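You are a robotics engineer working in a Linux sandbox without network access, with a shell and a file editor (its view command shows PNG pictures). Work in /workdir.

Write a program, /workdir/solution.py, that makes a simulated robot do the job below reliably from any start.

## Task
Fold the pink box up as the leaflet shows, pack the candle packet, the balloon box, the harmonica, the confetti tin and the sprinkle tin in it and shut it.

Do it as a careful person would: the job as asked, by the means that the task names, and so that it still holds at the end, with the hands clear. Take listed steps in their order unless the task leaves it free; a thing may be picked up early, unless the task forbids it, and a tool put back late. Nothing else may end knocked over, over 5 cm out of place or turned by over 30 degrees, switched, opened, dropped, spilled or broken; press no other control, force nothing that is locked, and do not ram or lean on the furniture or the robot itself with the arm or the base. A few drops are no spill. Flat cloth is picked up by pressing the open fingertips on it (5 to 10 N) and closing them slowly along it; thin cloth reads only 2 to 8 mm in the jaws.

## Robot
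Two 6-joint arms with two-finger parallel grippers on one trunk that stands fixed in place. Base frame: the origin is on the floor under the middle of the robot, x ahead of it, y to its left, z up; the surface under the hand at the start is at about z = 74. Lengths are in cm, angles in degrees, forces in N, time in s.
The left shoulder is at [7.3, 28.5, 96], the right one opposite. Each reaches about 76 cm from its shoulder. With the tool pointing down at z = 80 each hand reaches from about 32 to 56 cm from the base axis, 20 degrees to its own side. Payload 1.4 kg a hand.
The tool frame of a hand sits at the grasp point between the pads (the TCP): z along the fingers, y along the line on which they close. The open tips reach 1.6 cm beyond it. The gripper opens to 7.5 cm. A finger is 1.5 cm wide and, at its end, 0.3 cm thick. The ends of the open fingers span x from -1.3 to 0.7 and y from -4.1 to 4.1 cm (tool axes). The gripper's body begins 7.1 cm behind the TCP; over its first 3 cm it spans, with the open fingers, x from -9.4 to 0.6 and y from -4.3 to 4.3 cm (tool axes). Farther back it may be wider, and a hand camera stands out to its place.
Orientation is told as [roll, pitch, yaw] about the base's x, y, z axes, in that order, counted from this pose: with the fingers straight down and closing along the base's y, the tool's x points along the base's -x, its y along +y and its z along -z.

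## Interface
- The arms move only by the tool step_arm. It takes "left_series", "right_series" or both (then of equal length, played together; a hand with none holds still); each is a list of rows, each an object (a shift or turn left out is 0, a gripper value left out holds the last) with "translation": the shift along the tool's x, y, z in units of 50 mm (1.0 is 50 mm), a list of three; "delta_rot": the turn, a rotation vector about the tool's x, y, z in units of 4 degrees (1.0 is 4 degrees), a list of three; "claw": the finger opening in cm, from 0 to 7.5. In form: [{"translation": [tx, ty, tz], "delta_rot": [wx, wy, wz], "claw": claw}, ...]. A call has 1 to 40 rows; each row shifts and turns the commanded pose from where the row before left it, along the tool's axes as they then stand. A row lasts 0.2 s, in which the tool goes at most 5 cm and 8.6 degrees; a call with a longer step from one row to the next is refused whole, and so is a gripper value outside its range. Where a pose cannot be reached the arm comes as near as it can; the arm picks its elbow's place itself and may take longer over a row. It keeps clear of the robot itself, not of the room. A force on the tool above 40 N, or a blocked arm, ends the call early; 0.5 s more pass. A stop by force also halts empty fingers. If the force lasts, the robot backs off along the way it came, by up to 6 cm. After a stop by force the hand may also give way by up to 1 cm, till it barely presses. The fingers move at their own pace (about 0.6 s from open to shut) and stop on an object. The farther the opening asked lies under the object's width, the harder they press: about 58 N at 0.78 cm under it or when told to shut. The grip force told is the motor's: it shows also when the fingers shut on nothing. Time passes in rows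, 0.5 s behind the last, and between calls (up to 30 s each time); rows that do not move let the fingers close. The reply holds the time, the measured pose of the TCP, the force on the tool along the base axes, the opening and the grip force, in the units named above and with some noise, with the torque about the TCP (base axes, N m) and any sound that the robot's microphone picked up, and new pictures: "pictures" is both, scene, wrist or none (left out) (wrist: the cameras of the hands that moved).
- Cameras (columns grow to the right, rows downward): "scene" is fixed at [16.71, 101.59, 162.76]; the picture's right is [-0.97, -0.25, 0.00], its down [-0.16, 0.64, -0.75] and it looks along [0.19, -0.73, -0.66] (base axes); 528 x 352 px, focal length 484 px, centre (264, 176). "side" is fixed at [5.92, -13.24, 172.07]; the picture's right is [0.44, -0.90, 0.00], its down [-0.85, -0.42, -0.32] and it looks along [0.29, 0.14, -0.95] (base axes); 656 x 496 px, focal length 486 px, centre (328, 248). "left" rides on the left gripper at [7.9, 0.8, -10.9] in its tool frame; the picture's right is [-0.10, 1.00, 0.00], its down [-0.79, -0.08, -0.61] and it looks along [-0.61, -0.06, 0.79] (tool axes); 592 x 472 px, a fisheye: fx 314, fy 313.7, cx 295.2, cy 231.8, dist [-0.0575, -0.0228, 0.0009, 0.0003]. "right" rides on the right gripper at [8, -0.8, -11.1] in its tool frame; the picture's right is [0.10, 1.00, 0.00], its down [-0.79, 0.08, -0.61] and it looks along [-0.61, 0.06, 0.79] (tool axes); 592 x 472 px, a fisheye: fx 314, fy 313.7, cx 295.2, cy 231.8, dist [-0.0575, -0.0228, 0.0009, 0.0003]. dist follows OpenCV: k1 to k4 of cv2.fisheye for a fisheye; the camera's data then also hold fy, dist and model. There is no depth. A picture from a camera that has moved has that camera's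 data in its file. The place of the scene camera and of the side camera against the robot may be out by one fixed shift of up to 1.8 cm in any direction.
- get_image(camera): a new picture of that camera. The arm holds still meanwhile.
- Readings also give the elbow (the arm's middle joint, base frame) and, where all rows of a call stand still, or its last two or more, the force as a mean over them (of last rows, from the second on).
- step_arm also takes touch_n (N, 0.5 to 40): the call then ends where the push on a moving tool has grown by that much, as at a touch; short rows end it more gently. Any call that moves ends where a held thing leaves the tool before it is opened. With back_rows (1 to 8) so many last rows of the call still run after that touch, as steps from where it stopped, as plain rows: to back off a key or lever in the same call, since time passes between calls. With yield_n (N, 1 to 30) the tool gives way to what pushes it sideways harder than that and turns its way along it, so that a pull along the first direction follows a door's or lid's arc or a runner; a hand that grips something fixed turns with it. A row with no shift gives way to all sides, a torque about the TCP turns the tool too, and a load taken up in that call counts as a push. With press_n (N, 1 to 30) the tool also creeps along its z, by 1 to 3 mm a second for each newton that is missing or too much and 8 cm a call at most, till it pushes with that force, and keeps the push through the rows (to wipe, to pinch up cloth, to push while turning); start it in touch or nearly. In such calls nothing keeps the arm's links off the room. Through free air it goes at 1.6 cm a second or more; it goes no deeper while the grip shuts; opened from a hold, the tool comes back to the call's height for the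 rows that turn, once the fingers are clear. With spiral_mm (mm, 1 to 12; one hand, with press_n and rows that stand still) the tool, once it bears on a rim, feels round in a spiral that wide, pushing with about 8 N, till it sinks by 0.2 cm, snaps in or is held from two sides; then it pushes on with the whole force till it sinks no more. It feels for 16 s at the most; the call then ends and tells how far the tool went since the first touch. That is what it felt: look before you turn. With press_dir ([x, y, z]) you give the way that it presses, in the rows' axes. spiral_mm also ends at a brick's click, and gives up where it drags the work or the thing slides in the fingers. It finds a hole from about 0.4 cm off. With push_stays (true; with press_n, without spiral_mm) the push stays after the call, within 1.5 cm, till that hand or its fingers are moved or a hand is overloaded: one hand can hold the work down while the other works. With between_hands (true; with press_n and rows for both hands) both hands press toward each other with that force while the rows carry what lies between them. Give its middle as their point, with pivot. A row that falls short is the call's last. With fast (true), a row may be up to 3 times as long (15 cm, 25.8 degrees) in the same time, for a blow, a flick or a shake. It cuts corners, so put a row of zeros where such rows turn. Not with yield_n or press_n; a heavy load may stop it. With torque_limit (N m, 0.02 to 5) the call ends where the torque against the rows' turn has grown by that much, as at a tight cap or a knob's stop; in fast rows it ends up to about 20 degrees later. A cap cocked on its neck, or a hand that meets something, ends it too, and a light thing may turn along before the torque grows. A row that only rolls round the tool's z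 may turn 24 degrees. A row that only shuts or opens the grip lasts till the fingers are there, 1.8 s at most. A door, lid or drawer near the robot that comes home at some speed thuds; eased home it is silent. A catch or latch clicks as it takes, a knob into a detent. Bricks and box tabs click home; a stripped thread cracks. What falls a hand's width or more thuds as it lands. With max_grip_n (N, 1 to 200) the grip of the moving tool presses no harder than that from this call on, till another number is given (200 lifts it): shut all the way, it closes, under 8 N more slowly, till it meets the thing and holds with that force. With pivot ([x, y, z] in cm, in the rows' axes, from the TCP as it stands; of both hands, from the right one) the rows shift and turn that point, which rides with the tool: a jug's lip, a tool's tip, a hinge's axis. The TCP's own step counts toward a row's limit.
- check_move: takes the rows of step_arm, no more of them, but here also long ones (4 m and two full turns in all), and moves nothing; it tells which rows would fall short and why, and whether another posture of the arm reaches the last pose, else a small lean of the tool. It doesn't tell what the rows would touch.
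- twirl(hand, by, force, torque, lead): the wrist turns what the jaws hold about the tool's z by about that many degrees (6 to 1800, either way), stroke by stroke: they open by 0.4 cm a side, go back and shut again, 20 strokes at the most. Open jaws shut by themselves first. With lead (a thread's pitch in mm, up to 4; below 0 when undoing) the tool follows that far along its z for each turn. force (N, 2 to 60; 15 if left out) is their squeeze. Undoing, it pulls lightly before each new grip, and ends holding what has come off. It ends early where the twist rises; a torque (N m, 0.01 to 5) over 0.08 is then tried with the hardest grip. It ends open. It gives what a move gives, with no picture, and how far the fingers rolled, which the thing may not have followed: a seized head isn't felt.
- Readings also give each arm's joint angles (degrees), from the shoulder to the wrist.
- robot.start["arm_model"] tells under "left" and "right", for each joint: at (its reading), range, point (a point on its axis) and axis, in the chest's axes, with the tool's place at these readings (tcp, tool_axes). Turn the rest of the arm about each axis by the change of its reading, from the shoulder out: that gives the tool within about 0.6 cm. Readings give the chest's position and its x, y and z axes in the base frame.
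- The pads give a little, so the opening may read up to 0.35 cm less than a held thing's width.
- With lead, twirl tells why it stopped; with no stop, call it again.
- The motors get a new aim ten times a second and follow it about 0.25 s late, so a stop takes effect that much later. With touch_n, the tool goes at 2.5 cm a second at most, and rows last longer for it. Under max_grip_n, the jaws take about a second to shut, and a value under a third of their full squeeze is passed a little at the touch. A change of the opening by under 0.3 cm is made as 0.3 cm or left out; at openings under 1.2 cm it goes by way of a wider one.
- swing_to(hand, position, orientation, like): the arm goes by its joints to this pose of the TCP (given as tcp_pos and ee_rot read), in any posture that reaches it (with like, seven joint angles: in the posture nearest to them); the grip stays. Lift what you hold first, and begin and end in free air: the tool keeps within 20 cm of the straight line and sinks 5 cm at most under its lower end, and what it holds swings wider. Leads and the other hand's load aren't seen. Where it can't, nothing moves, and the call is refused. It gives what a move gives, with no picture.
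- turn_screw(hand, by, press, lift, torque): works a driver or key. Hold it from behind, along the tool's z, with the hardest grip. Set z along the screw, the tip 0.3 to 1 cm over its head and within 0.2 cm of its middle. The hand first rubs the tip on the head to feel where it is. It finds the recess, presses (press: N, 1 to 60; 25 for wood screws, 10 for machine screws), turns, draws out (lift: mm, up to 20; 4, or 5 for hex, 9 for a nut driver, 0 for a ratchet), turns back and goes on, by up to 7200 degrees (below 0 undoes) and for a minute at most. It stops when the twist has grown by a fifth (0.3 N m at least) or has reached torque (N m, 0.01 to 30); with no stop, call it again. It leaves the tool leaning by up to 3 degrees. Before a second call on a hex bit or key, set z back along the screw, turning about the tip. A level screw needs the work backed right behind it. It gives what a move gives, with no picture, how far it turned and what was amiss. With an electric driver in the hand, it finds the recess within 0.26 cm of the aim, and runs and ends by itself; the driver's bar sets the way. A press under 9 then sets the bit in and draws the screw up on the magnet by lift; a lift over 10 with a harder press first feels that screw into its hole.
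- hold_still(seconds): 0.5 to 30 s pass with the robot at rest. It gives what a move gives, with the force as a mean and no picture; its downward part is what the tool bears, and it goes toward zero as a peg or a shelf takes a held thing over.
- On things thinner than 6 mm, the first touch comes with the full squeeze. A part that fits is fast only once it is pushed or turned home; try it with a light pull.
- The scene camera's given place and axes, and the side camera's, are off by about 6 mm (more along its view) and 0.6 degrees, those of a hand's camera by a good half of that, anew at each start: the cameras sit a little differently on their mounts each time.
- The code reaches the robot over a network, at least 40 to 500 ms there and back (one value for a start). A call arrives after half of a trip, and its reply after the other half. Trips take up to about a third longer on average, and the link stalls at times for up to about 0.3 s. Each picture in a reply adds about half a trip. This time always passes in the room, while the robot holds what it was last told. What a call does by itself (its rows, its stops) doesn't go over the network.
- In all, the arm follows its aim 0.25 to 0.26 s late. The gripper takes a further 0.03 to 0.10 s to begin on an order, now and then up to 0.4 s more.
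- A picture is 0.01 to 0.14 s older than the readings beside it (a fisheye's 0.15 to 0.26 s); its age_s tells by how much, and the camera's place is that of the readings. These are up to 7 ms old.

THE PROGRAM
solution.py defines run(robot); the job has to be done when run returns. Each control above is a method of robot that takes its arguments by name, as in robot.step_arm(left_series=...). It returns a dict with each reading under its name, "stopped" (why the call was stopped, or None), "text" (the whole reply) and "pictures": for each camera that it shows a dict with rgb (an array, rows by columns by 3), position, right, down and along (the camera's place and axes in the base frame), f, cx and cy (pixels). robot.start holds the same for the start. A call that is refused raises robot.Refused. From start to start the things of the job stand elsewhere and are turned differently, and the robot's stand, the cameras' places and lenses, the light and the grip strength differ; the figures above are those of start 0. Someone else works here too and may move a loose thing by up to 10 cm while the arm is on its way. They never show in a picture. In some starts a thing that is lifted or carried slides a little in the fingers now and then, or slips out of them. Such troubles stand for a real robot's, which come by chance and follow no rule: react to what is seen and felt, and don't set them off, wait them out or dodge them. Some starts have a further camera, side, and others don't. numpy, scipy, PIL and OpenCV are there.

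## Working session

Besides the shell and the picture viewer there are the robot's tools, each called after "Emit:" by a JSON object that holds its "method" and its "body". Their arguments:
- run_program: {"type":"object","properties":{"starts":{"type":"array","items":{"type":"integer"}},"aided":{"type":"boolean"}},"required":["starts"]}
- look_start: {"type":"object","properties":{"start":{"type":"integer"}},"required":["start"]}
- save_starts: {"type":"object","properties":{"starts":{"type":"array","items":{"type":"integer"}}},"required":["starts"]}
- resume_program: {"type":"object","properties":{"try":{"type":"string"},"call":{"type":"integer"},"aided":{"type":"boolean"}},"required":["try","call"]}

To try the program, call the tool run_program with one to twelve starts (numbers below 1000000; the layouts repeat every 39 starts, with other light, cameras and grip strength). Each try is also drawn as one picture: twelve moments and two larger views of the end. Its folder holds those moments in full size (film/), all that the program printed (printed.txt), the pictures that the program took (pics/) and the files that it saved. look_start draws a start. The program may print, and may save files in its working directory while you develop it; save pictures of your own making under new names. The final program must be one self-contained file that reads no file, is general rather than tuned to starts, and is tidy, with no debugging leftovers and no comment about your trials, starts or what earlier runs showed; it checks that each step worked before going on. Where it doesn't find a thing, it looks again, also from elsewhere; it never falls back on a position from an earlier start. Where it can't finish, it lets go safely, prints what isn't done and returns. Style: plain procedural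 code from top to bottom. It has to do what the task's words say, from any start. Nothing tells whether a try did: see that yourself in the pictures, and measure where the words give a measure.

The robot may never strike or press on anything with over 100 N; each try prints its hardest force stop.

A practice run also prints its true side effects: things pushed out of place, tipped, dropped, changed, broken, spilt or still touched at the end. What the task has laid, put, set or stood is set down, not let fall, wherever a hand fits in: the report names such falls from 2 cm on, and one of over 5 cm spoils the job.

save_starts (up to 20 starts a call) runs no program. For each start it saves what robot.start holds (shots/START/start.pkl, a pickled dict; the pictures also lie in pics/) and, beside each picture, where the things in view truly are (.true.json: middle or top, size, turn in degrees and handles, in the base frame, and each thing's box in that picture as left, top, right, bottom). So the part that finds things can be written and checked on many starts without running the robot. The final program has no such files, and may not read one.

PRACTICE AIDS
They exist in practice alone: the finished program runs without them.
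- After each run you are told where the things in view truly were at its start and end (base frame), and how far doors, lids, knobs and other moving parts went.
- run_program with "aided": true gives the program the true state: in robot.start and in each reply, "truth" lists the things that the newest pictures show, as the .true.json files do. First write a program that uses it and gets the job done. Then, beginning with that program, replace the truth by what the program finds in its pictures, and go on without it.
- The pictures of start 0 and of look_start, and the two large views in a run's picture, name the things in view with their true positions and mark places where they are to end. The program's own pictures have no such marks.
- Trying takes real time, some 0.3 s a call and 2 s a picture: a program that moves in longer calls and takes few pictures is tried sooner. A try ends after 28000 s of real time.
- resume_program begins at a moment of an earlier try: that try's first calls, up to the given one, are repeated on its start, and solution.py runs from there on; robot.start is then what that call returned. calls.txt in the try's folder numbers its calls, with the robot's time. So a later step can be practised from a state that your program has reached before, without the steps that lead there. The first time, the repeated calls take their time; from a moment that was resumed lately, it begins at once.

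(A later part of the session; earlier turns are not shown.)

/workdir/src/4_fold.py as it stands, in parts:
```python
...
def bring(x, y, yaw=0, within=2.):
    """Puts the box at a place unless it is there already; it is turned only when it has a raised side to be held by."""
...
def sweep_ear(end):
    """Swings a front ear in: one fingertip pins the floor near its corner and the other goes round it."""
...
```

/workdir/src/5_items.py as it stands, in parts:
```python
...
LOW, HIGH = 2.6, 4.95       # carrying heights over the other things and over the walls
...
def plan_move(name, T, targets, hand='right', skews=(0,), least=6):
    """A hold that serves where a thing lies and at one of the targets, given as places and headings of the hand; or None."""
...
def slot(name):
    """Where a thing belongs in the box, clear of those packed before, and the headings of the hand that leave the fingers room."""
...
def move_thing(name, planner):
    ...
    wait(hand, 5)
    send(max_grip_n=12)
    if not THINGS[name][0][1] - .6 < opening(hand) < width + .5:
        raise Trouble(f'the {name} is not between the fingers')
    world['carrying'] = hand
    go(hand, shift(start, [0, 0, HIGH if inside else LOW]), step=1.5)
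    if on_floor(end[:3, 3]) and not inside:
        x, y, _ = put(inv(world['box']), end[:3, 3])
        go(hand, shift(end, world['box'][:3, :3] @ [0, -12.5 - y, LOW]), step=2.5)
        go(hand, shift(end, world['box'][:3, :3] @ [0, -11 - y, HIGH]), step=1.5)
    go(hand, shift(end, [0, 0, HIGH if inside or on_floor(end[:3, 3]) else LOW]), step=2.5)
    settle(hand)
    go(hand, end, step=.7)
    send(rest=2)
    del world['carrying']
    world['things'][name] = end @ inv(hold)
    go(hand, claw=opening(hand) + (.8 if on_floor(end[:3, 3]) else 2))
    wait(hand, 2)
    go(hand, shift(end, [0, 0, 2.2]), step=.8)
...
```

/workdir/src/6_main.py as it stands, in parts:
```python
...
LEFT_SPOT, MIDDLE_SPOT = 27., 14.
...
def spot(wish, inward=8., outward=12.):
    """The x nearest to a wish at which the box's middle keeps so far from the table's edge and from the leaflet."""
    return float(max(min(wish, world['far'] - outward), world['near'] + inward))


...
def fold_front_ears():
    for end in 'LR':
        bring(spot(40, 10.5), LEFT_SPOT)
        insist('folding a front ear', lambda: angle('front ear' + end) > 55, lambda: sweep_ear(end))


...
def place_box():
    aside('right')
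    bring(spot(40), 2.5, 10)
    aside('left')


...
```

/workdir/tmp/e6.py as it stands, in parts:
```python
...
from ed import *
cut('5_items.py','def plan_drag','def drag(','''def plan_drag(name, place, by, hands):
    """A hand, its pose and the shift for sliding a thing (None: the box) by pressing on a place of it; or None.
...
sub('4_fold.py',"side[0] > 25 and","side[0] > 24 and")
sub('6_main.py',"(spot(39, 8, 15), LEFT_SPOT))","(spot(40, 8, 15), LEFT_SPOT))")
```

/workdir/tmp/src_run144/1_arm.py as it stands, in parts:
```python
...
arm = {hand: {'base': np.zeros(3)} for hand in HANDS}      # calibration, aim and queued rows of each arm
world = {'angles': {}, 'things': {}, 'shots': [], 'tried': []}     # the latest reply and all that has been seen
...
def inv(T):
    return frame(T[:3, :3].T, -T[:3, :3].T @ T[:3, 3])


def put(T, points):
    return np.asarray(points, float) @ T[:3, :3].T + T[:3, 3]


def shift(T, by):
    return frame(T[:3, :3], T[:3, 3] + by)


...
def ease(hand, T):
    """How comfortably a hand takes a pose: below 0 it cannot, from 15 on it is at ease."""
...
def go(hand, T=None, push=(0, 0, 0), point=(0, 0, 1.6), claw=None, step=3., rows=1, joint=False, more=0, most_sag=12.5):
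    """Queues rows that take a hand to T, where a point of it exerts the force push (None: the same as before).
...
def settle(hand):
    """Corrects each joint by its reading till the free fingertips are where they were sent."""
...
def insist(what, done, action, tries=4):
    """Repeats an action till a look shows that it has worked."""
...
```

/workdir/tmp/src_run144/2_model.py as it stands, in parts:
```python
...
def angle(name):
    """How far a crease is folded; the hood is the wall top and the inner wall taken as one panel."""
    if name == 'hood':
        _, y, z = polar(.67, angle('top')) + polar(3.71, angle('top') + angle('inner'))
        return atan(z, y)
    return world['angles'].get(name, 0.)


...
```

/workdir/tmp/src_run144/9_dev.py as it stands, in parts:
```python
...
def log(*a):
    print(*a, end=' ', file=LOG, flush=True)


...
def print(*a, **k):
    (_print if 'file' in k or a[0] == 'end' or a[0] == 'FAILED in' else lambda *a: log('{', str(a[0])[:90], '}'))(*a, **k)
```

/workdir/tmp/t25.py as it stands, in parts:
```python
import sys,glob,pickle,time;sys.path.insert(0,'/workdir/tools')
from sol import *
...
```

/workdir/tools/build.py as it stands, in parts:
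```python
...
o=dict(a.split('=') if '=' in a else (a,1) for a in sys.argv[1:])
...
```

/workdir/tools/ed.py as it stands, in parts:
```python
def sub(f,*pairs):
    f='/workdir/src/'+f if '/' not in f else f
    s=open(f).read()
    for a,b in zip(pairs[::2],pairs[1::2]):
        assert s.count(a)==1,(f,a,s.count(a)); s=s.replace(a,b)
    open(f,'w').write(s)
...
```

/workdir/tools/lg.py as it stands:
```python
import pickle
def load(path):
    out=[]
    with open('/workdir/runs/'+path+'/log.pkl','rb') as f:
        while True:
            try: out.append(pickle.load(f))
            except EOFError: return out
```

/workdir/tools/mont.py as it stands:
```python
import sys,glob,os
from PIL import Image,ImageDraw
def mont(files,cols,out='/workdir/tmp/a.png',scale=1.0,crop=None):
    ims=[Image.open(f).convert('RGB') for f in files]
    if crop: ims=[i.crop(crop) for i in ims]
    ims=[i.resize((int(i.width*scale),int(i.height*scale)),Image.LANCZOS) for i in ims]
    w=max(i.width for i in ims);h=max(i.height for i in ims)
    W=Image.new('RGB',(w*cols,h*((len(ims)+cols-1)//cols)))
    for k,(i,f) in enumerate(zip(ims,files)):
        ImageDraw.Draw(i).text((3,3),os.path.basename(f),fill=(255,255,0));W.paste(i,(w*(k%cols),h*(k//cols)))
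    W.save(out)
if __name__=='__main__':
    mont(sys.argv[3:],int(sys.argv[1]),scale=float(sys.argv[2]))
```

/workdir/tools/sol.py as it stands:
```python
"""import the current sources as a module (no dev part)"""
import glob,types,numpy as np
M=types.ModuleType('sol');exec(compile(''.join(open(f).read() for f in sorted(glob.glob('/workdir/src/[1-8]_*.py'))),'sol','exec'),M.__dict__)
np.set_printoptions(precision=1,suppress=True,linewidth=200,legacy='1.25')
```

```bash
cd /workdir && export OMP_NUM_THREADS=1 OPENBLAS_NUM_THREADS=1 && cat > tmp/c1.py <<'E'
import pickle,glob,sys,numpy as np
# height and tilt of carried things, and how far the box moved while packing
for f in sorted(glob.glob('runs/144_*/log.pkl')):
    F=open(f,'rb');top={};B=[];n0=pickle.load(open(f.replace('log.pkl','place_box.ck'),'rb'))[2]
    try:n1=pickle.load(open(f.replace('log.pkl','pack_all.ck'),'rb'))[2]
    except: n1=n0+70
    while 1:
        try: r=pickle.load(F)
        except Exception: break
        if r[0]!='call' or not n0<r[1]<=n1: continue
        for t in r[4].get('truth') or []:
            if t['name']=='pink box': B.append(t['centre'][:2])
            elif t['name'][:4] in('cand','ball','harm','conf','spri') and t['centre'][2]>77.5: top.setdefault(t['name'][:4],(r[1],round(t['centre'][2]-74.87,1),t.get('tilt')))
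    print(f[5:17],np.ptp(np.array(B),axis=0).round(1),{k:v[1:] for k,v in top.items()})
E
python tmp/c1.py; python - <<'E'
import pickle,numpy as np
np.set_printoptions(precision=1,suppress=True)
F=open('/workdir/runs/144_start378/log.pkl','rb')
while 1:
    try: r=pickle.load(F)
    except Exception: break
    if r[0]=='call' and r[1] in (466,467,468,469): print(r[1],len(r[3].get('right_series',[])),r[4]['right_tcp_pos'],r[4]['right_ee_rot'],r[4].get('heard'),[(t['centre'],t['yaw'],t.get('tilt')) for t in r[4]['truth'] if t['name'][:4]=='cand'])
a=pickle.load(open('/workdir/runs/144_start378/place_box.ck','rb'))[0]
print({h:(a[h]['offset'],a[h]['base']) for h in a})
E
```

```text
144_start108 [0. 0.] {'cand': (5.2, 0), 'ball': (5.3, 0), 'harm': (4.9, 0), 'conf': (4.9, 1), 'spri': (4.9, 0)}
144_start196 [0. 0.] {'cand': (5.2, 1), 'ball': (5.2, 1), 'harm': (5.1, 0), 'conf': (5.0, 1), 'spri': (5.2, 0)}
144_start197 [0. 0.] {'cand': (4.8, 1), 'ball': (2.9, 0), 'harm': (4.9, 0), 'conf': (5.0, 1), 'spri': (4.8, 1)}
144_start201 [0.  0.1] {'cand': (5.2, 0), 'ball': (2.8, 0), 'harm': (5.2, 0), 'conf': (5.3, 1), 'spri': (5.2, 1)}
144_start218 [0. 0.] {'cand': (2.7, 0), 'ball': (5.2, 0), 'harm': (5.1, 0), 'conf': (5.2, 1), 'spri': (5.1, 1)}
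144_start226 [0. 0.] {'cand': (5.3, 0), 'ball': (5.1, 1), 'harm': (5.0, 1), 'conf': (4.9, 1), 'spri': (5.0, 0)}
144_start228 [0. 0.] {'cand': (5.2, 0), 'ball': (5.0, 0), 'harm': (5.3, 0), 'conf': (5.2, 2), 'spri': (5.0, 1)}
144_start339 [0. 0.] {'cand': (5.0, 1), 'ball': (5.4, 1), 'harm': (5.1, 1), 'conf': (5.3, 1), 'spri': (5.2, 0)}
144_start378 [2.4 8.2] {'cand': (4.0, 13), 'ball': (4.8, 8), 'harm': (5.1, 0), 'conf': (5.0, 1), 'spri': (5.2, 1)}
144_start93/ [0. 0.] {'cand': (4.9, 1), 'ball': (5.0, 1), 'harm': (4.9, 1), 'conf': (5.0, 1), 'spri': (5.1, 1)}
466 2 [38.93, -17.48, 78.58] [1.5, -21.7, 7.4] None [([40.2, -17.9, 74.8], -82.0, 0)]
467 10 [38.9, -17.43, 76.33] [1.7, -21.8, 7.1] None [([40.2, -17.9, 74.8], -82.0, 0)]
468 18 [43.07, 2.25, 81.71] [2.2, -21.5, 10.7] None [([44.5, 1.5, 78.9], -79.0, 13)]
469 2 [43.29, 2.33, 81.77] [2.2, -21.0, 10.5] None [([44.6, 1.7, 78.9], -79.0, 13)]
{'left': (array([ 0.3,  0.6,  0.1,  5.4, -0.3,  2.7]), array([ 2.3,  0.6, -0.2])), 'right': (array([0.4, 0.1, 0.8, 1.6, 1.6, 0.7]), array([ 1., -0., -0.]))}
```

```bash
cd /workdir && export OMP_NUM_THREADS=1 OPENBLAS_NUM_THREADS=1 && grep -h "^FOLD_FRONT" runs/144_start218/trace.txt | sed 's/stopped in row/row/g; s/the force on the tool passed its limit//g' | cut -c1-900; grep -h "^FOLD_FRONT" runs/144_start378/trace.txt | cut -c1-300; grep -h "^CLOSE_FRONT" runs/144_start339/trace.txt | sed 's/stopped in row/row/g; s/the force on the tool passed its limit//g'| cut -c1-1000; python - <<'E'
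import pickle,glob,re,numpy as np
# forces read at the end of the pin and of the sweep in sweep_ear
for d in sorted(glob.glob('runs/144_*'))+sorted(glob.glob('runs/139_*')):
    ns=sorted(int(f.split('/')[-1].split('_')[0]) for f in glob.glob(d+'/*_sweep_ear.ck'))
    F=open(d+'/log.pkl','rb');o=[]
    while 1:
        try: r=pickle.load(F)
        except Exception: break
        if r[0]=='call' and any(n<r[1]<=n+5 for n in ns) and 'left_contact_force' in r[4] and r[2]=='step_arm':
            f=np.linalg.norm(r[4]['left_contact_force'])
            if f>10: o.append(('!' if r[4]['stopped'] else '')+str(round(f)))
    print(d[5:],' '.join(o))
E
```

```text
FOLD_FRONT_EARS 108: carry(sideL) [113 sL=54 @41,26/0] sweep_ear(L) [115 @41,27/0] <STOP 117 row 16 (left hand): the held thing left the tool; the comma> [120 feL=60 @41,28/-1] sweep_ear(R) <STOP 123 row 4 (left hand):  a> { folding a front ear: row 4 (left hand):   } recover sweep_ear(R) <STOP 131 row 4 (left hand):  a> { folding a front ear: row 4 (left hand):   } recover sweep_ear(R) <STOP 139 row 7 (left hand):  a> { folding a front ear: row 7 (left hand):   } recover sweep_ear(R) [150 feR=56 @41,28/-0] 
FOLD_FRONT_EARS 136: sweep_ear(L) [142 feL=60 @39,27/3] sweep_ear(R) [148 feR=55 @39,27/4] sweep_ear(R) [154 feR=58] 
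CLOSE_FRONT 198: carry(sideL) [203 sL=55 @41,15/1] c c c c c c c c c anchor [225 @41,14/1] crease_front [228 @41,14/2] swing(right) >76 hold_front [239 @41,14/1] <STOP 246 row 4 (right hand):  > { locking the front wall: row 4 (right hand): the force on the tool passed its li } recover [255 @41,16/2] carry(sideL) [257 @41,16/1] [260 sL=55 @41,14/1] anchor hold_front stand_near_side stand_far_side [280 top=38(49) sL=75] [284 top=35(49) sR=78] roll_hood swing(left) >222 squeeze_front <STOP 300 row 5 (right hand): the held thing left the tool; the comma> <STOP 303 row 9 (right hand): the held thing left the tool; the comma> catch_tabs press_home <click, click> 
144_start108 26 25 27 25
144_start196 28 22 25 27
144_start197 25 21 27 24
144_start201 27 22 27 26
144_start218 27 23 26 25
144_start226 29 25 27 27
144_start228 28 22 26 25
144_start339 24 19 24 22
144_start378 23 18 23 22 23 22
144_start93 28 21 26 26
139_start108 
139_start117 29 25 28 26
139_start147 
139_start300 25 19 22 22
139_start339 
139_start378 23 15 25 23
139_start417 
139_start93 25 23 25 25
```

```bash
cd /workdir && export OMP_NUM_THREADS=1 OPENBLAS_NUM_THREADS=1 && python tools/w.py 144_start218 120 124 sR,feR left | cut -c1-150;  python tools/w.py 144_start218 137 140 sR,feR left | cut -c1-150; python tools/w.py 144_start218 146 149 sR,feR left | cut -c1-150; grep -n "get_image" runs/144_start218/calls.txt | sed -n '1,2p'; sed -n 121,125p runs/144_start218/calls.txt | cut -c1-100; ls runs/144_start218/pics/*.png | awk -F/ '{printf "%s ", $NF}' | tr ' ' '\n' | awk -F_ '$1>145 && $1<190' | tr '\n' ' '
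```

```text
121 sR=61 feR=0 @41.4,27.7/-1 l10.1,-6.4,7.3 F2,1,1 w7.5  
123 sR=61 feR=0 @41.4,27.7/-1 l11.8,-6.5,4.1 F0,1,0 w7.5  hand): the force on the tool passed i 
124 sR=61 feR=0 @41.4,27.7/-1 l11.7,-6.6,12.0 F0,-1,0 w7.5  
137 sR=61 feR=0 @41.4,27.7/-1 l10.6,-7.1,7.3 F0,-1,0 w7.5  
139 sR=61 feR=0 @41.4,27.7/-1 l10.8,-6.7,0.5 F-1,1,-1 w7.5  hand): the force on the tool passed i 
140 sR=61 feR=0 @41.4,27.7/-1 l10.5,-6.7,8.1 F0,0,0 w7.5  
147 sR=61 feR=0 @41.4,27.7/-1 l10.2,-6.6,0.0 F0,-1,-26 w7.5  
148 sR=64 feR=101 @41.4,27.7/0 l7.1,-5.1,-0.2 F-1,2,-25 w0.8  
149 sR=62 feR=56 @41.4,27.8/0 l6.5,-7.6,7.5 F0,0,1 w6.0  
4:4 4.8 s get_image
6:6 7.7 s get_image
121 323.6 s step_arm
122 324.0 s get_image
123 325.6 s step_arm
124 328.8 s step_arm
125 329.8 s swing_to
148_left.png 150_left.png 159_left.png 168_left.png 176_left.png 181_left.png 183_left.png 185_left.png 
```

```bash
cd /workdir && python tools/mont.py 2 0.8 runs/144_start218/pics/148_left.png runs/144_start218/pics/150_left.png
```

```text
(no output)
```

View /workdir/tmp/a.png

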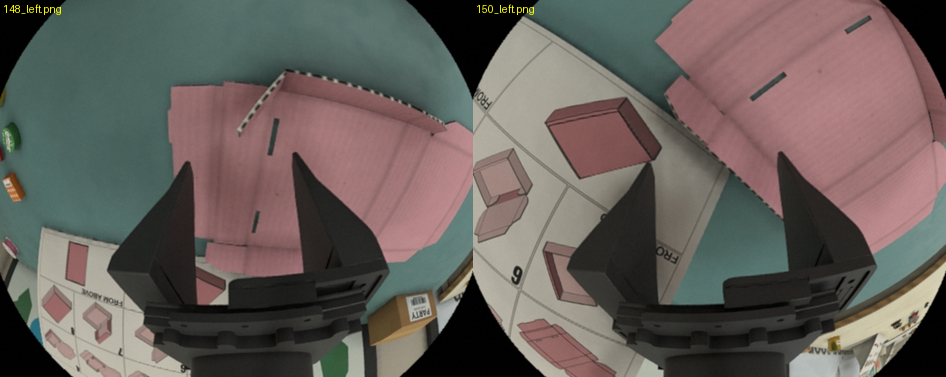

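```bash
cd /workdir && export OMP_NUM_THREADS=1 OPENBLAS_NUM_THREADS=1 && cat > tmp/e7.py <<'E'
import sys;sys.path.insert(0,'tools')
from ed import *
sub('6_main.py',"""    for end in 'LR':
        bring(spot(40, 10.5), LEFT_SPOT)
        insist('folding a front ear', lambda: angle('front ear' + end) > 55, lambda: sweep_ear(end))
""","""    for end, x in (('L', spot(40, 10.5)), ('R', spot(40, 10.5, 16))):
        bring(x, LEFT_SPOT)
        insist('folding a front ear', lambda: angle('front ear' + end) > 55, lambda: sweep_ear(end), tries=6)
""")
sub('5_items.py',"""[0, -12.5 - y, LOW]), step=2.5)
        go(hand, shift(end, world['box'][:3, :3] @ [0, -11 - y, HIGH]), step=1.5)
""","""[0, -14 - y, LOW]), step=2.5)
        go(hand, shift(end, world['box'][:3, :3] @ [0, -13 - y, HIGH]), step=1.5)
        settle(hand)
""")
E
python tmp/e7.py; cat > tmp/t26.py <<'E'
import sys,glob,pickle;sys.path.insert(0,'/workdir/tools')
from sol import *
# is the new way point in reach for every packing plan?
for f in sorted(glob.glob('runs/144_*/place_box.ck')):
    a,w,n=pickle.load(open(f,'rb'));M.arm.update(a);M.world.update(w);W=M.world;o=[]
    for name in M.THINGS:
        p=M.plan_move(name,W['things'][name],M.slot(name),least=3)
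        if not p: o.append(None);continue
        hand,hold,width,end=p;y=M.put(M.inv(W['box']),end[:3,3])[1]
        o.append(round(min(M.ease(hand,M.shift(end,W['box'][:3,:3]@[0,d-y,h])) for d,h in((-14,2.6),(-13,4.95)))))
    print(f[5:17],o,end='; ')
E
python tmp/t26.py; echo; python tools/build.py final; python tools/flake.py | grep -v "unused local"; cp -r src tmp/src_run145
```

```text
144_start108 [15, 15, 15, 15, 15]; 144_start196 [15, 15, 15, 15, 15]; 144_start197 [15, None, 15, 15, 15]; 144_start201 [15, None, 15, 15, 15]; 144_start218 [None, 15, 15, 15, 15]; 144_start226 [15, 15, 15, 15, 15]; 144_start228 [15, 15, 15, 15, 15]; 144_start339 [15, 15, 15, 15, 15]; 144_start378 [15, 15, 15, 15, 15]; 144_start93/ [15, 15, 15, 15, 15]; 
unused globals ['run']
long []
```

Emit:
{"method": "run_program", "body": {"starts": [500,501,502,503,504,505,506,507,508,509,510,511], "aided": false}}

```text
start 500: the program ran to its end; ended at 1289 s after 546 calls; force stops 1, the hardest at 40 N; side effects: none; picture: runs/145_start500/film.png
truly, at the start (base frame, cm): pink box middle [44.0, 9.8, 74.1], turned 15.0 degrees; candle packet middle [54.3, -30.5, 74.8], turned 23.0 degrees; pink box inside top [44.0, 9.9, 74.3], turned 15.0 degrees; balloon box middle [54.0, -11.6, 74.9], turned -99.0 degrees; harmonica middle [36.4, -12.3, 74.8], turned 165.0 degrees; confetti tin middle [40.0, -21.0, 74.8], turned 108.0 degrees; sprinkle tin middle [51.5, -20.6, 74.9], turned 158.0 degrees; pink box left side middle [32.8, 6.7, 74.1], turned to 0.0 degrees (shut 90.0, open 0.0); pink box left back ear middle [30.6, 14.9, 74.1], turned to 0.0 degrees (shut 90.0, open 0.0); pink box left front ear middle [35.1, -1.7, 74.1], turned to 0.0 degrees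 (shut 90.0, open 0.0); pink box back wall middle [41.7, 18.1, 74.1], turned to -0.0 degrees (shut 90.0, open 0.0); pink box front wall middle [46.3, 1.4, 74.1], turned to -0.0 degrees (shut 90.0, open 0.0); pink box left lid wing middle [29.3, 23.3, 74.1], turned to 0.0 degrees (shut 90.0, open 0.0); pink box wall top middle [46.9, -0.8, 74.1], turned to -0.0 degrees (shut 90.0, open 0.0); pink box inner wall middle [47.5, -2.9, 74.1], turned to 0.0 degrees (shut 90.0, open 0.0); pink box lid middle [39.6, 25.9, 74.1], turned to -0.0 degrees (shut 90.0, open 0.0)
truly, at the end (base frame, cm): pink box middle [40.4, 2.6, 74.1], turned 10.0 degrees; candle packet middle [44.5, 1.6, 75.1], turned 100.0 degrees; pink box inside top [40.3, 2.8, 74.3], turned 10.0 degrees; balloon box middle [34.6, 3.4, 75.2], turned -81.0 degrees; harmonica middle [36.6, -1.0, 75.1], turned -170.0 degrees; confetti tin middle [44.6, 6.3, 75.1], turned -169.0 degrees; sprinkle tin middle [39.9, 6.1, 75.2], turned 169.0 degrees; pink box back wall middle [39.2, 9.3, 76.1], turned to 87.0 degrees (shut 90.0, open 0.0); pink box left back ear middle [31.9, 7.5, 76.1], turned to 89.3 degrees (shut 90.0, open 0.0); pink box right back ear middle [46.5, 10.2, 76.1], turned to 89.3 degrees (shut 90.0, open 0.0); pink box left front ear middle [34.4, -4.9, 76.1], turned to 89.5 degrees (shut 90.0, open 0.0); pink box lid middle [40.2, 3.3, 77.7], turned to 96.1 degrees (shut 90.0, open 0.0); pink box wall top middle [41.5, -3.6, 78.0], turned to 90.8 degrees (shut 90.0, open 0.0); pink box front wall middle [41.6, -4.0, 76.1], turned to 89.2 degrees (shut 90.0, open 0.0); pink box inner wall middle [41.4, -3.3, 76.1], turned to 88.2 degrees (shut 90.0, open 0.0); pink box left lid wing middle [31.2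, 1.5, 76.3], turned to 88.2 degrees (shut 90.0, open 0.0)
truly, parts that move: pink box left side turns from 90 (shut) to 0 (open) degrees: 0 at the start, 0 to 90 on the way, 89.7 at the end; pink box left back ear turns from 90 (shut) to 0 (open) degrees: 0 at the start, 0 to 172 on the way, 89.3 at the end; pink box left front ear turns from 90 (shut) to 0 (open) degrees: 0 at the start, 0 to 119.2 on the way, 89.5 at the end; pink box back wall turns from 90 (shut) to 0 (open) degrees: -0 at the start, -0.2 to 90.7 on the way, 87 at the end; pink box front wall turns from 90 (shut) to 0 (open) degrees: -0 at the start, -0 to 93.6 on the way, 89.2 at the end; pink box left lid wing turns from 90 (shut) to 0 (open) degrees: 0 at the start, 0 to 91.8 on the way, 88.2 at the end; pink box wall top turns from 90 (shut) to 0 (open) degrees: -0 at the start, -0 to 97.1 on the way, 90.8 at the end; pink box inner wall turns from 90 (shut) to 0 (open) degrees: 0 at the start, -4.1 to 108.4 on the way, 88.2 at the end
folding the sideL: stopped in row 5 (left hand): the force on the tool passed its limit at 40 N (the readings are from after the stop); the commanded pose is now the measured one
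packing the confetti tin: the confetti tin is not between the fingers

start 501: the program ran to its end; ended at 346 s after 151 calls; force stops 0; side effects: none; picture: runs/145_start501/film.png
truly, at the start (base frame, cm): pink box middle [46.0, 4.4, 74.1], turned -6.0 degrees; candle packet middle [47.9, -18.8, 74.8], turned 176.0 degrees; pink box inside top [46.0, 4.6, 74.3], turned -6.0 degrees; balloon box middle [60.4, -28.7, 74.9], turned 13.0 degrees; harmonica middle [61.9, -12.5, 74.8], turned 174.0 degrees; confetti tin middle [63.1, -5.4, 74.8], turned -173.0 degrees; sprinkle tin middle [72.1, -8.4, 74.9], turned 31.0 degrees; pink box inner wall middle [44.6, -8.7, 74.1], turned to 0.0 degrees (shut 90.0, open 0.0); pink box left side middle [34.4, 5.6, 74.1], turned to 0.0 degrees (shut 90.0, open 0.0); pink box left front ear middle [33.5, -3.0, 74.1], turned to 0.0 degrees (shut 90.0, open 0.0); pink box wall top middle [44.8, -6.5, 74.1], turned to -0.0 degrees (shut 90.0, open 0.0); pink box left back ear middle [35.4, 14.1, 74.1], turned to 0.0 degrees (shut 90.0, open 0.0); pink box front wall middle [45.0, -4.2, 74.1], turned to -0.0 degrees (shut 90.0, open 0.0); pink box left lid wing middle [37.2, 22.4, 74.1], turned to 0.0 degrees (shut 90.0, open 0.0); pink box back wall middle [46.9, 13.0, 74.1], turned to -0.0 degrees (shut 90.0, open 0.0); pink box right front ear middle [56.6, -5.5, 74.1], turned to 0.0 degrees (shut 90.0, open 0.0)
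truly, at the end (base frame, cm): pink box middle [46.0, 4.4, 74.1], turned -6.0 degrees; candle packet middle [47.9, -18.8, 74.8], turned 176.0 degrees; pink box inside top [46.0, 4.6, 74.3], turned -6.0 degrees; balloon box middle [60.4, -28.7, 74.9], turned 13.0 degrees; harmonica middle [61.9, -12.5, 74.8], turned 174.0 degrees; confetti tin middle [74.7, -2.5, 74.8], turned -152.0 degrees; sprinkle tin middle [46.1, -28.0, 74.9], turned 3.0 degrees; pink box left lid wing middle [37.2, 22.4, 74.1], turned to 0.0 degrees (shut 90.0, open 0.0); pink box lid flap middle [48.6, 28.7, 74.1], turned to 0.0 degrees (shut 90.0, open 0.0); pink box lid middle [47.8, 21.0, 74.1], turned to -0.0 degrees (shut 90.0, open 0.0); pink box left back ear middle [35.4, 14.1, 74.1], turned to 0.0 degrees (shut 90.0, open 0.0); pink box back wall middle [46.9, 13.0, 74.1], turned to -0.0 degrees (shut 90.0, open 0.0); pink box right lid wing middle [58.4, 20.1, 74.1], turned to 0.0 degrees (shut 90.0, open 0.0); pink box inner wall middle [44.6, -8.7, 74.1], turned to 0.0 degrees (shut 90.0, open 0.0); pink box left side middle [34.4, 5.6, 74.1], turned to 0.0 degrees (shut 90.0, open 0.0); pink box wall top middle [44.8, -6.5, 74.1], turned to -0.0 degrees (shut 90.0, open 0.0)
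truly, parts that move: pink box inner wall turns from 90 (shut) to 0 (open) degrees: 0 at the start, 0 to 0 on the way, 0 at the end; pink box left side turns from 90 (shut) to 0 (open) degrees: 0 at the start, 0 to 0 on the way, 0 at the end; pink box left front ear turns from 90 (shut) to 0 (open) degrees: 0 at the start, 0 to 0 on the way, 0 at the end; pink box wall top turns from 90 (shut) to 0 (open) degrees: -0 at the start, -0 to -0 on the way, -0 at the end; pink box left back ear turns from 90 (shut) to 0 (open) degrees: 0 at the start, 0 to 0 on the way, 0 at the end; pink box front wall turns from 90 (shut) to 0 (open) degrees: -0 at the start, -0 to -0 on the way, -0 at the end; pink box left lid wing turns from 90 (shut) to 0 (open) degrees: 0 at the start, 0 to 0 on the way, 0 at the end; pink box back wall turns from 90 (shut) to 0 (open) degrees: -0 at the start, -0 to -0 on the way, -0 at the end
clearing the table: the confetti tin is not between the fingers
clearing the table: the confetti tin is not between the fingers
clearing the table: the confetti tin is not between the fingers
clearing the table: there is no way to take the confetti tin
clearing the table: there is no way to take the confetti tin
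clearing the table: there is no way to take the confetti tin
clearing the table: there is no way to take the confetti tin
clearing the table: there is no way to take the confetti tin
clearing the table: there is no way to take the confetti tin
clearing the table: there is no way to take the confetti tin
clearing the table: there is no way to take the confetti tin
clearing the table: there is no way to take the confetti tin
clearing the table: there is no way to take the confetti tin
clearing the table: there is no way to take the confetti tin
clearing the table: there is no way to take the confetti tin
Not done: clearing the table

start 502: the program ran to its end; ended at 1628 s after 659 calls; force stops 0; side effects: none; picture: runs/145_start502/film.png
truly, at the start (base frame, cm): pink box middle [48.1, 20.3, 74.1], turned 14.0 degrees; candle packet middle [52.8, -18.8, 74.8], turned -154.0 degrees; pink box inside top [48.1, 20.5, 74.3], turned 14.0 degrees; balloon box middle [64.6, -15.8, 74.9], turned 105.0 degrees; harmonica middle [33.4, -9.5, 74.8], turned -93.0 degrees; confetti tin middle [46.6, -4.1, 74.8], turned -14.0 degrees; sprinkle tin middle [67.6, -2.2, 74.9], turned 164.0 degrees; pink box left front ear middle [39.0, 9.0, 74.1], turned to 0.0 degrees (shut 90.0, open 0.0); pink box left side middle [36.8, 17.5, 74.1], turned to 0.0 degrees (shut 90.0, open 0.0); pink box left back ear middle [34.8, 25.8, 74.1], turned to 0.0 degrees (shut 90.0, open 0.0); pink box front wall middle [50.2, 12.0, 74.1], turned to -0.0 degrees (shut 90.0, open 0.0); pink box wall top middle [50.8, 9.8, 74.1], turned to -0.0 degrees (shut 90.0, open 0.0); pink box inner wall middle [51.3, 7.6, 74.1], turned to 0.0 degrees (shut 90.0, open 0.0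); pink box back wall middle [46.0, 28.7, 74.1], turned to -0.0 degrees (shut 90.0, open 0.0); pink box left lid wing middle [33.7, 34.2, 74.1], turned to 0.0 degrees (shut 90.0, open 0.0); pink box lid middle [44.0, 36.6, 74.1], turned to -0.0 degrees (shut 90.0, open 0.0)
truly, at the end (base frame, cm): pink box middle [40.6, 2.4, 74.1], turned 10.0 degrees; candle packet middle [44.7, 1.1, 75.1], turned -80.0 degrees; pink box inside top [40.6, 2.6, 74.3], turned 10.0 degrees; balloon box middle [34.7, 3.2, 75.2], turned 100.0 degrees; harmonica middle [36.2, -1.1, 75.1], turned -170.0 degrees; confetti tin middle [44.8, 6.1, 75.1], turned 80.0 degrees; sprinkle tin middle [39.7, 5.8, 75.2], turned -158.0 degrees; pink box back wall middle [39.4, 9.0, 76.1], turned to 87.0 degrees (shut 90.0, open 0.0); pink box left back ear middle [32.2, 7.3, 76.1], turned to 89.3 degrees (shut 90.0, open 0.0); pink box right back ear middle [46.8, 9.9, 76.1], turned to 89.3 degrees (shut 90.0, open 0.0); pink box left front ear middle [34.6, -5.1, 76.1], turned to 89.5 degrees (shut 90.0, open 0.0); pink box wall top middle [41.7, -3.9, 78.0], turned to 90.8 degrees (shut 90.0, open 0.0); pink box lid middle [40.5, 3.1, 77.7], turned to 96.1 degrees (shut 90.0, open 0.0); pink box front wall middle [41.8, -4.2, 76.1], turned to 89.2 degrees (shut 90.0, open 0.0); pink box inner wall middle [41.7, -3.5, 76.1], turned to 88.2 degrees (shut 90.0, open 0.0); pink box left lid wing middle [31.4, 1.3, 76.3], turned to 87.2 degrees (shut 90.0, open 0.0)
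truly, parts that move: pink box left front ear turns from 90 (shut) to 0 (open) degrees: 0 at the start, 0 to 119.2 on the way, 89.5 at the end; pink box left side turns from 90 (shut) to 0 (open) degrees: 0 at the start, 0 to 90 on the way, 89.7 at the end; pink box left back ear turns from 90 (shut) to 0 (open) degrees: 0 at the start, 0 to 172 on the way, 89.3 at the end; pink box front wall turns from 90 (shut) to 0 (open) degrees: -0 at the start, -0.1 to 90.9 on the way, 89.2 at the end; pink box wall top turns from 90 (shut) to 0 (open) degrees: -0 at the start, -0 to 97.3 on the way, 90.8 at the end; pink box inner wall turns from 90 (shut) to 0 (open) degrees: 0 at the start, -4.7 to 107.4 on the way, 88.2 at the end; pink box back wall turns from 90 (shut) to 0 (open) degrees: -0 at the start, -0.2 to 90.7 on the way, 87 at the end; pink box left lid wing turns from 90 (shut) to 0 (open) degrees: 0 at the start, 0 to 89.2 on the way, 87.2 at the end

start 503: the program ran to its end; ended at 1409 s after 533 calls; force stops 0; side effects: none; picture: runs/145_start503/film.png
truly, at the start (base frame, cm): pink box middle [40.7, 4.7, 74.1], turned 14.0 degrees; candle packet middle [32.0, -19.2, 74.8], turned -130.0 degrees; pink box inside top [40.6, 4.9, 74.3], turned 14.0 degrees; balloon box middle [42.7, -21.8, 74.9], turned 4.0 degrees; harmonica middle [38.5, -31.6, 74.8], turned -1.0 degrees; confetti tin middle [59.4, -16.5, 74.8], turned 159.0 degrees; sprinkle tin middle [50.8, -19.1, 74.9], turned -72.0 degrees; pink box left side middle [29.4, 1.9, 74.1], turned to 0.0 degrees (shut 90.0, open 0.0); pink box left back ear middle [27.4, 10.2, 74.1], turned to 0.0 degrees (shut 90.0, open 0.0); pink box left front ear middle [31.6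, -6.6, 74.1], turned to 0.0 degrees (shut 90.0, open 0.0); pink box back wall middle [38.6, 13.1, 74.1], turned to -0.0 degrees (shut 90.0, open 0.0); pink box left lid wing middle [26.2, 18.6, 74.1], turned to 0.0 degrees (shut 90.0, open 0.0); pink box front wall middle [42.8, -3.7, 74.1], turned to -0.0 degrees (shut 90.0, open 0.0); pink box wall top middle [43.3, -5.9, 74.1], turned to -0.0 degrees (shut 90.0, open 0.0); pink box inner wall middle [43.9, -8.1, 74.1], turned to 0.0 degrees (shut 90.0, open 0.0); pink box lid middle [36.6, 20.9, 74.1], turned to -0.0 degrees (shut 90.0, open 0.0)
truly, at the end (base frame, cm): pink box middle [40.2, 2.4, 74.1], turned 11.0 degrees; candle packet middle [44.9, 1.3, 75.1], turned -79.0 degrees; pink box inside top [40.1, 2.5, 74.3], turned 11.0 degrees; balloon box middle [34.4, 3.2, 75.2], turned 102.0 degrees; harmonica middle [36.7, -0.9, 75.1], turned 11.0 degrees; confetti tin middle [44.7, 6.5, 75.1], turned -116.0 degrees; sprinkle tin middle [38.6, 5.6, 75.2], turned -47.0 degrees; pink box back wall middle [38.9, 9.0, 76.1], turned to 87.0 degrees (shut 90.0, open 0.0); pink box left back ear middle [31.7, 7.2, 76.1], turned to 89.3 degrees (shut 90.0, open 0.0); pink box right back ear middle [46.3, 10.0, 76.1], turned to 89.3 degrees (shut 90.0, open 0.0); pink box left front ear middle [34.3, -5.2, 76.1], turned to 89.5 degrees (shut 90.0, open 0.0); pink box wall top middle [41.4, -3.9, 78.1], turned to 89.8 degrees (shut 90.0, open 0.0); pink box lid middle [40.0, 3.1, 77.7], turned to 96.1 degrees (shut 90.0, open 0.0); pink box front wall middle [41.4, -4.2, 76.1], turned to 89.2 degrees (shut 90.0, open 0.0); pink box inner wall middle [41.3, -3.5, 76.1], turned to 89.2 degrees (shut 90.0, open 0.0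); pink box lid flap middle [41.2, -3.1, 75.9], turned to 83.3 degrees (shut 90.0, open 0.0)
truly, parts that move: pink box left side turns from 90 (shut) to 0 (open) degrees: 0 at the start, 0 to 89.7 on the way, 89.7 at the end; pink box left back ear turns from 90 (shut) to 0 (open) degrees: 0 at the start, 0 to 172 on the way, 89.3 at the end; pink box left front ear turns from 90 (shut) to 0 (open) degrees: 0 at the start, 0 to 117.2 on the way, 89.5 at the end; pink box back wall turns from 90 (shut) to 0 (open) degrees: -0 at the start, -0.1 to 90.7 on the way, 87 at the end; pink box left lid wing turns from 90 (shut) to 0 (open) degrees: 0 at the start, 0 to 91.9 on the way, 88.4 at the end; pink box front wall turns from 90 (shut) to 0 (open) degrees: -0 at the start, -0.1 to 91.2 on the way, 89.2 at the end; pink box wall top turns from 90 (shut) to 0 (open) degrees: -0 at the start, -0 to 91.2 on the way, 89.8 at the end; pink box inner wall turns from 90 (shut) to 0 (open) degrees: 0 at the start, -3.9 to 108.6 on the way, 89.2 at the end

start 504: the program ran to its end; ended at 1277 s after 526 calls; force stops 0; side effects: none; picture: runs/145_start504/film.png
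truly, at the start (base frame, cm): pink box middle [39.3, 12.9, 74.1], turned -30.0 degrees; candle packet middle [32.3, -21.5, 74.8], turned -77.0 degrees; pink box inside top [39.4, 13.0, 74.3], turned -30.0 degrees; balloon box middle [28.1, -9.7, 74.9], turned 108.0 degrees; harmonica middle [51.3, -26.6, 74.8], turned 47.0 degrees; confetti tin middle [53.8, -10.1, 74.8], turned 130.0 degrees; sprinkle tin middle [44.3, -12.0, 74.9], turned -84.0 degrees; pink box left front ear middle [24.9, 11.0, 74.1], turned to 0.0 degrees (shut 90.0, open 0.0); pink box wall top middle [33.9, 3.4, 74.1], turned to -0.0 degrees (shut 90.0, open 0.0); pink box inner wall middle [32.8, 1.4, 74.1], turned to 0.0 degrees (shut 90.0, open 0.0); pink box front wall middle [35.0, 5.4, 74.1], turned to -0.0 degrees (shut 90.0, open 0.0); pink box left side middle [29.2, 18.6, 74.1], turned to 0.0 degrees (shut 90.0, open 0.0); pink box left back ear middle [33.4, 26.0, 74.1], turned to 0.0 degrees (shut 90.0, open 0.0); pink box right front ear middle [45.0, -0.4, 74.1], turned to 0.0 degrees (shut 90.0, open 0.0); pink box back wall middle [43.5, 20.4, 74.1], turned to -0.0 degrees (shut 90.0, open 0.0); pink box right side middle [49.4, 7.1, 74.1], turned to 0.0 degrees (shut 90.0, open 0.0)
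truly, at the end (base frame, cm): pink box middle [41.2, 2.2, 74.1], turned 10.0 degrees; candle packet middle [45.3, 1.0, 75.1], turned -80.0 degrees; pink box inside top [41.2, 2.3, 74.3], turned 10.0 degrees; balloon box middle [35.3, 3.0, 75.2], turned -80.0 degrees; harmonica middle [37.0, -1.1, 75.1], turned 9.0 degrees; confetti tin middle [45.5, 5.9, 75.1], turned -132.0 degrees; sprinkle tin middle [40.4, 5.6, 75.2], turned -70.0 degrees; pink box back wall middle [40.0, 8.8, 76.1], turned to 87.0 degrees (shut 90.0, open 0.0); pink box left back ear middle [32.8, 7.1, 76.1], turned to 89.3 degrees (shut 90.0, open 0.0); pink box right back ear middle [47.4, 9.7, 76.1], turned to 89.3 degrees (shut 90.0, open 0.0); pink box left front ear middle [35.2, -5.3, 76.1], turned to 89.5 degrees (shut 90.0, open 0.0); pink box wall top middle [42.3, -4.1, 78.0], turned to 92.5 degrees (shut 90.0, open 0.0); pink box lid middle [41.1, 2.9, 77.7], turned to 96.0 degrees (shut 90.0, open 0.0); pink box front wall middle [42.4, -4.4, 76.1], turned to 89.2 degrees (shut 90.0, open 0.0); pink box inner wall middle [42.2, -3.7, 76.1], turned to 86.5 degrees (shut 90.0, open 0.0); pink box lid flap middle [42.2, -3.3, 75.9], turned to 83.3 degrees (shut 90.0, open 0.0)
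truly, parts that move: pink box left front ear turns from 90 (shut) to 0 (open) degrees: 0 at the start, 0 to 117.3 on the way, 89.5 at the end; pink box wall top turns from 90 (shut) to 0 (open) degrees: -0 at the start, -0 to 97.5 on the way, 92.5 at the end; pink box inner wall turns from 90 (shut) to 0 (open) degrees: 0 at the start, -4.4 to 108.5 on the way, 86.5 at the end; pink box front wall turns from 90 (shut) to 0 (open) degrees: -0 at the start, -0 to 90.6 on the way, 89.2 at the end; pink box left side turns from 90 (shut) to 0 (open) degrees: 0 at the start, 0 to 92.1 on the way, 89.7 at the end; pink box left back ear turns from 90 (shut) to 0 (open) degrees: 0 at the start, 0 to 172 on the way, 89.3 at the end; pink box right front ear turns from 90 (shut) to 0 (open) degrees: 0 at the start, 0 to 113.5 on the way, 89.5 at the end; pink box back wall turns from 90 (shut) to 0 (open) degrees: -0 at the start, -0.2 to 90.7 on the way, 87 at the end

start 505: the program ran to its end; ended at 1569 s after 634 calls; force stops 1, the hardest at 40 N; side effects: none; picture: runs/145_start505/film.png
truly, at the start (base frame, cm): pink box middle [50.3, 18.0, 74.1], turned -9.0 degrees; candle packet middle [38.4, -11.0, 74.8], turned 86.0 degrees; pink box inside top [50.3, 18.1, 74.3], turned -9.0 degrees; balloon box middle [51.5, -16.7, 74.9], turned 99.0 degrees; harmonica middle [44.3, -30.4, 74.8], turned 100.0 degrees; confetti tin middle [49.1, -6.0, 74.8], turned -11.0 degrees; sprinkle tin middle [67.2, -6.8, 74.9], turned 113.0 degrees; pink box left front ear middle [37.5, 11.2, 74.1], turned to 0.0 degrees (shut 90.0, open 0.0); pink box left side middle [38.8, 19.8, 74.1], turned to 0.0 degrees (shut 90.0, open 0.0); pink box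 inner wall middle [48.2, 5.0, 74.1], turned to 0.0 degrees (shut 90.0, open 0.0); pink box wall top middle [48.6, 7.2, 74.1], turned to -0.0 degrees (shut 90.0, open 0.0); pink box front wall middle [48.9, 9.4, 74.1], turned to -0.0 degrees (shut 90.0, open 0.0); pink box left back ear middle [40.2, 28.2, 74.1], turned to 0.0 degrees (shut 90.0, open 0.0); pink box back wall middle [51.7, 26.5, 74.1], turned to -0.0 degrees (shut 90.0, open 0.0); pink box left lid wing middle [42.5, 36.4, 74.1], turned to 0.0 degrees (shut 90.0, open 0.0); pink box right front ear middle [60.4, 7.5, 74.1], turned to 0.0 degrees (shut 90.0, open 0.0)
truly, at the end (base frame, cm): pink box middle [40.7, 2.4, 74.1], turned 11.0 degrees; candle packet middle [45.2, 1.3, 75.1], turned 101.0 degrees; pink box inside top [40.7, 2.5, 74.3], turned 11.0 degrees; balloon box middle [34.9, 3.1, 75.2], turned 101.0 degrees; harmonica middle [36.4, -1.3, 75.1], turned -170.0 degrees; confetti tin middle [44.9, 6.3, 75.1], turned 51.0 degrees; sprinkle tin middle [39.9, 5.8, 75.2], turned 107.0 degrees; pink box back wall middle [39.4, 9.0, 76.1], turned to 87.0 degrees (shut 90.0, open 0.0); pink box left back ear middle [32.2, 7.2, 76.1], turned to 89.3 degrees (shut 90.0, open 0.0); pink box right back ear middle [46.8, 10.0, 76.1], turned to 89.3 degrees (shut 90.0, open 0.0); pink box left front ear middle [34.9, -5.2, 76.1], turned to 89.5 degrees (shut 90.0, open 0.0); pink box wall top middle [42.0, -3.9, 78.1], turned to 90.1 degrees (shut 90.0, open 0.0); pink box lid middle [40.6, 3.1, 77.8], turned to 95.7 degrees (shut 90.0, open 0.0); pink box front wall middle [42.0, -4.2, 76.1], turned to 89.2 degrees (shut 90.0, open 0.0); pink box inner wall middle [41.9, -3.5, 76.1], turned to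 88.9 degrees (shut 90.0, open 0.0); pink box lid flap middle [41.8, -3.0, 75.9], turned to 83.6 degrees (shut 90.0, open 0.0)
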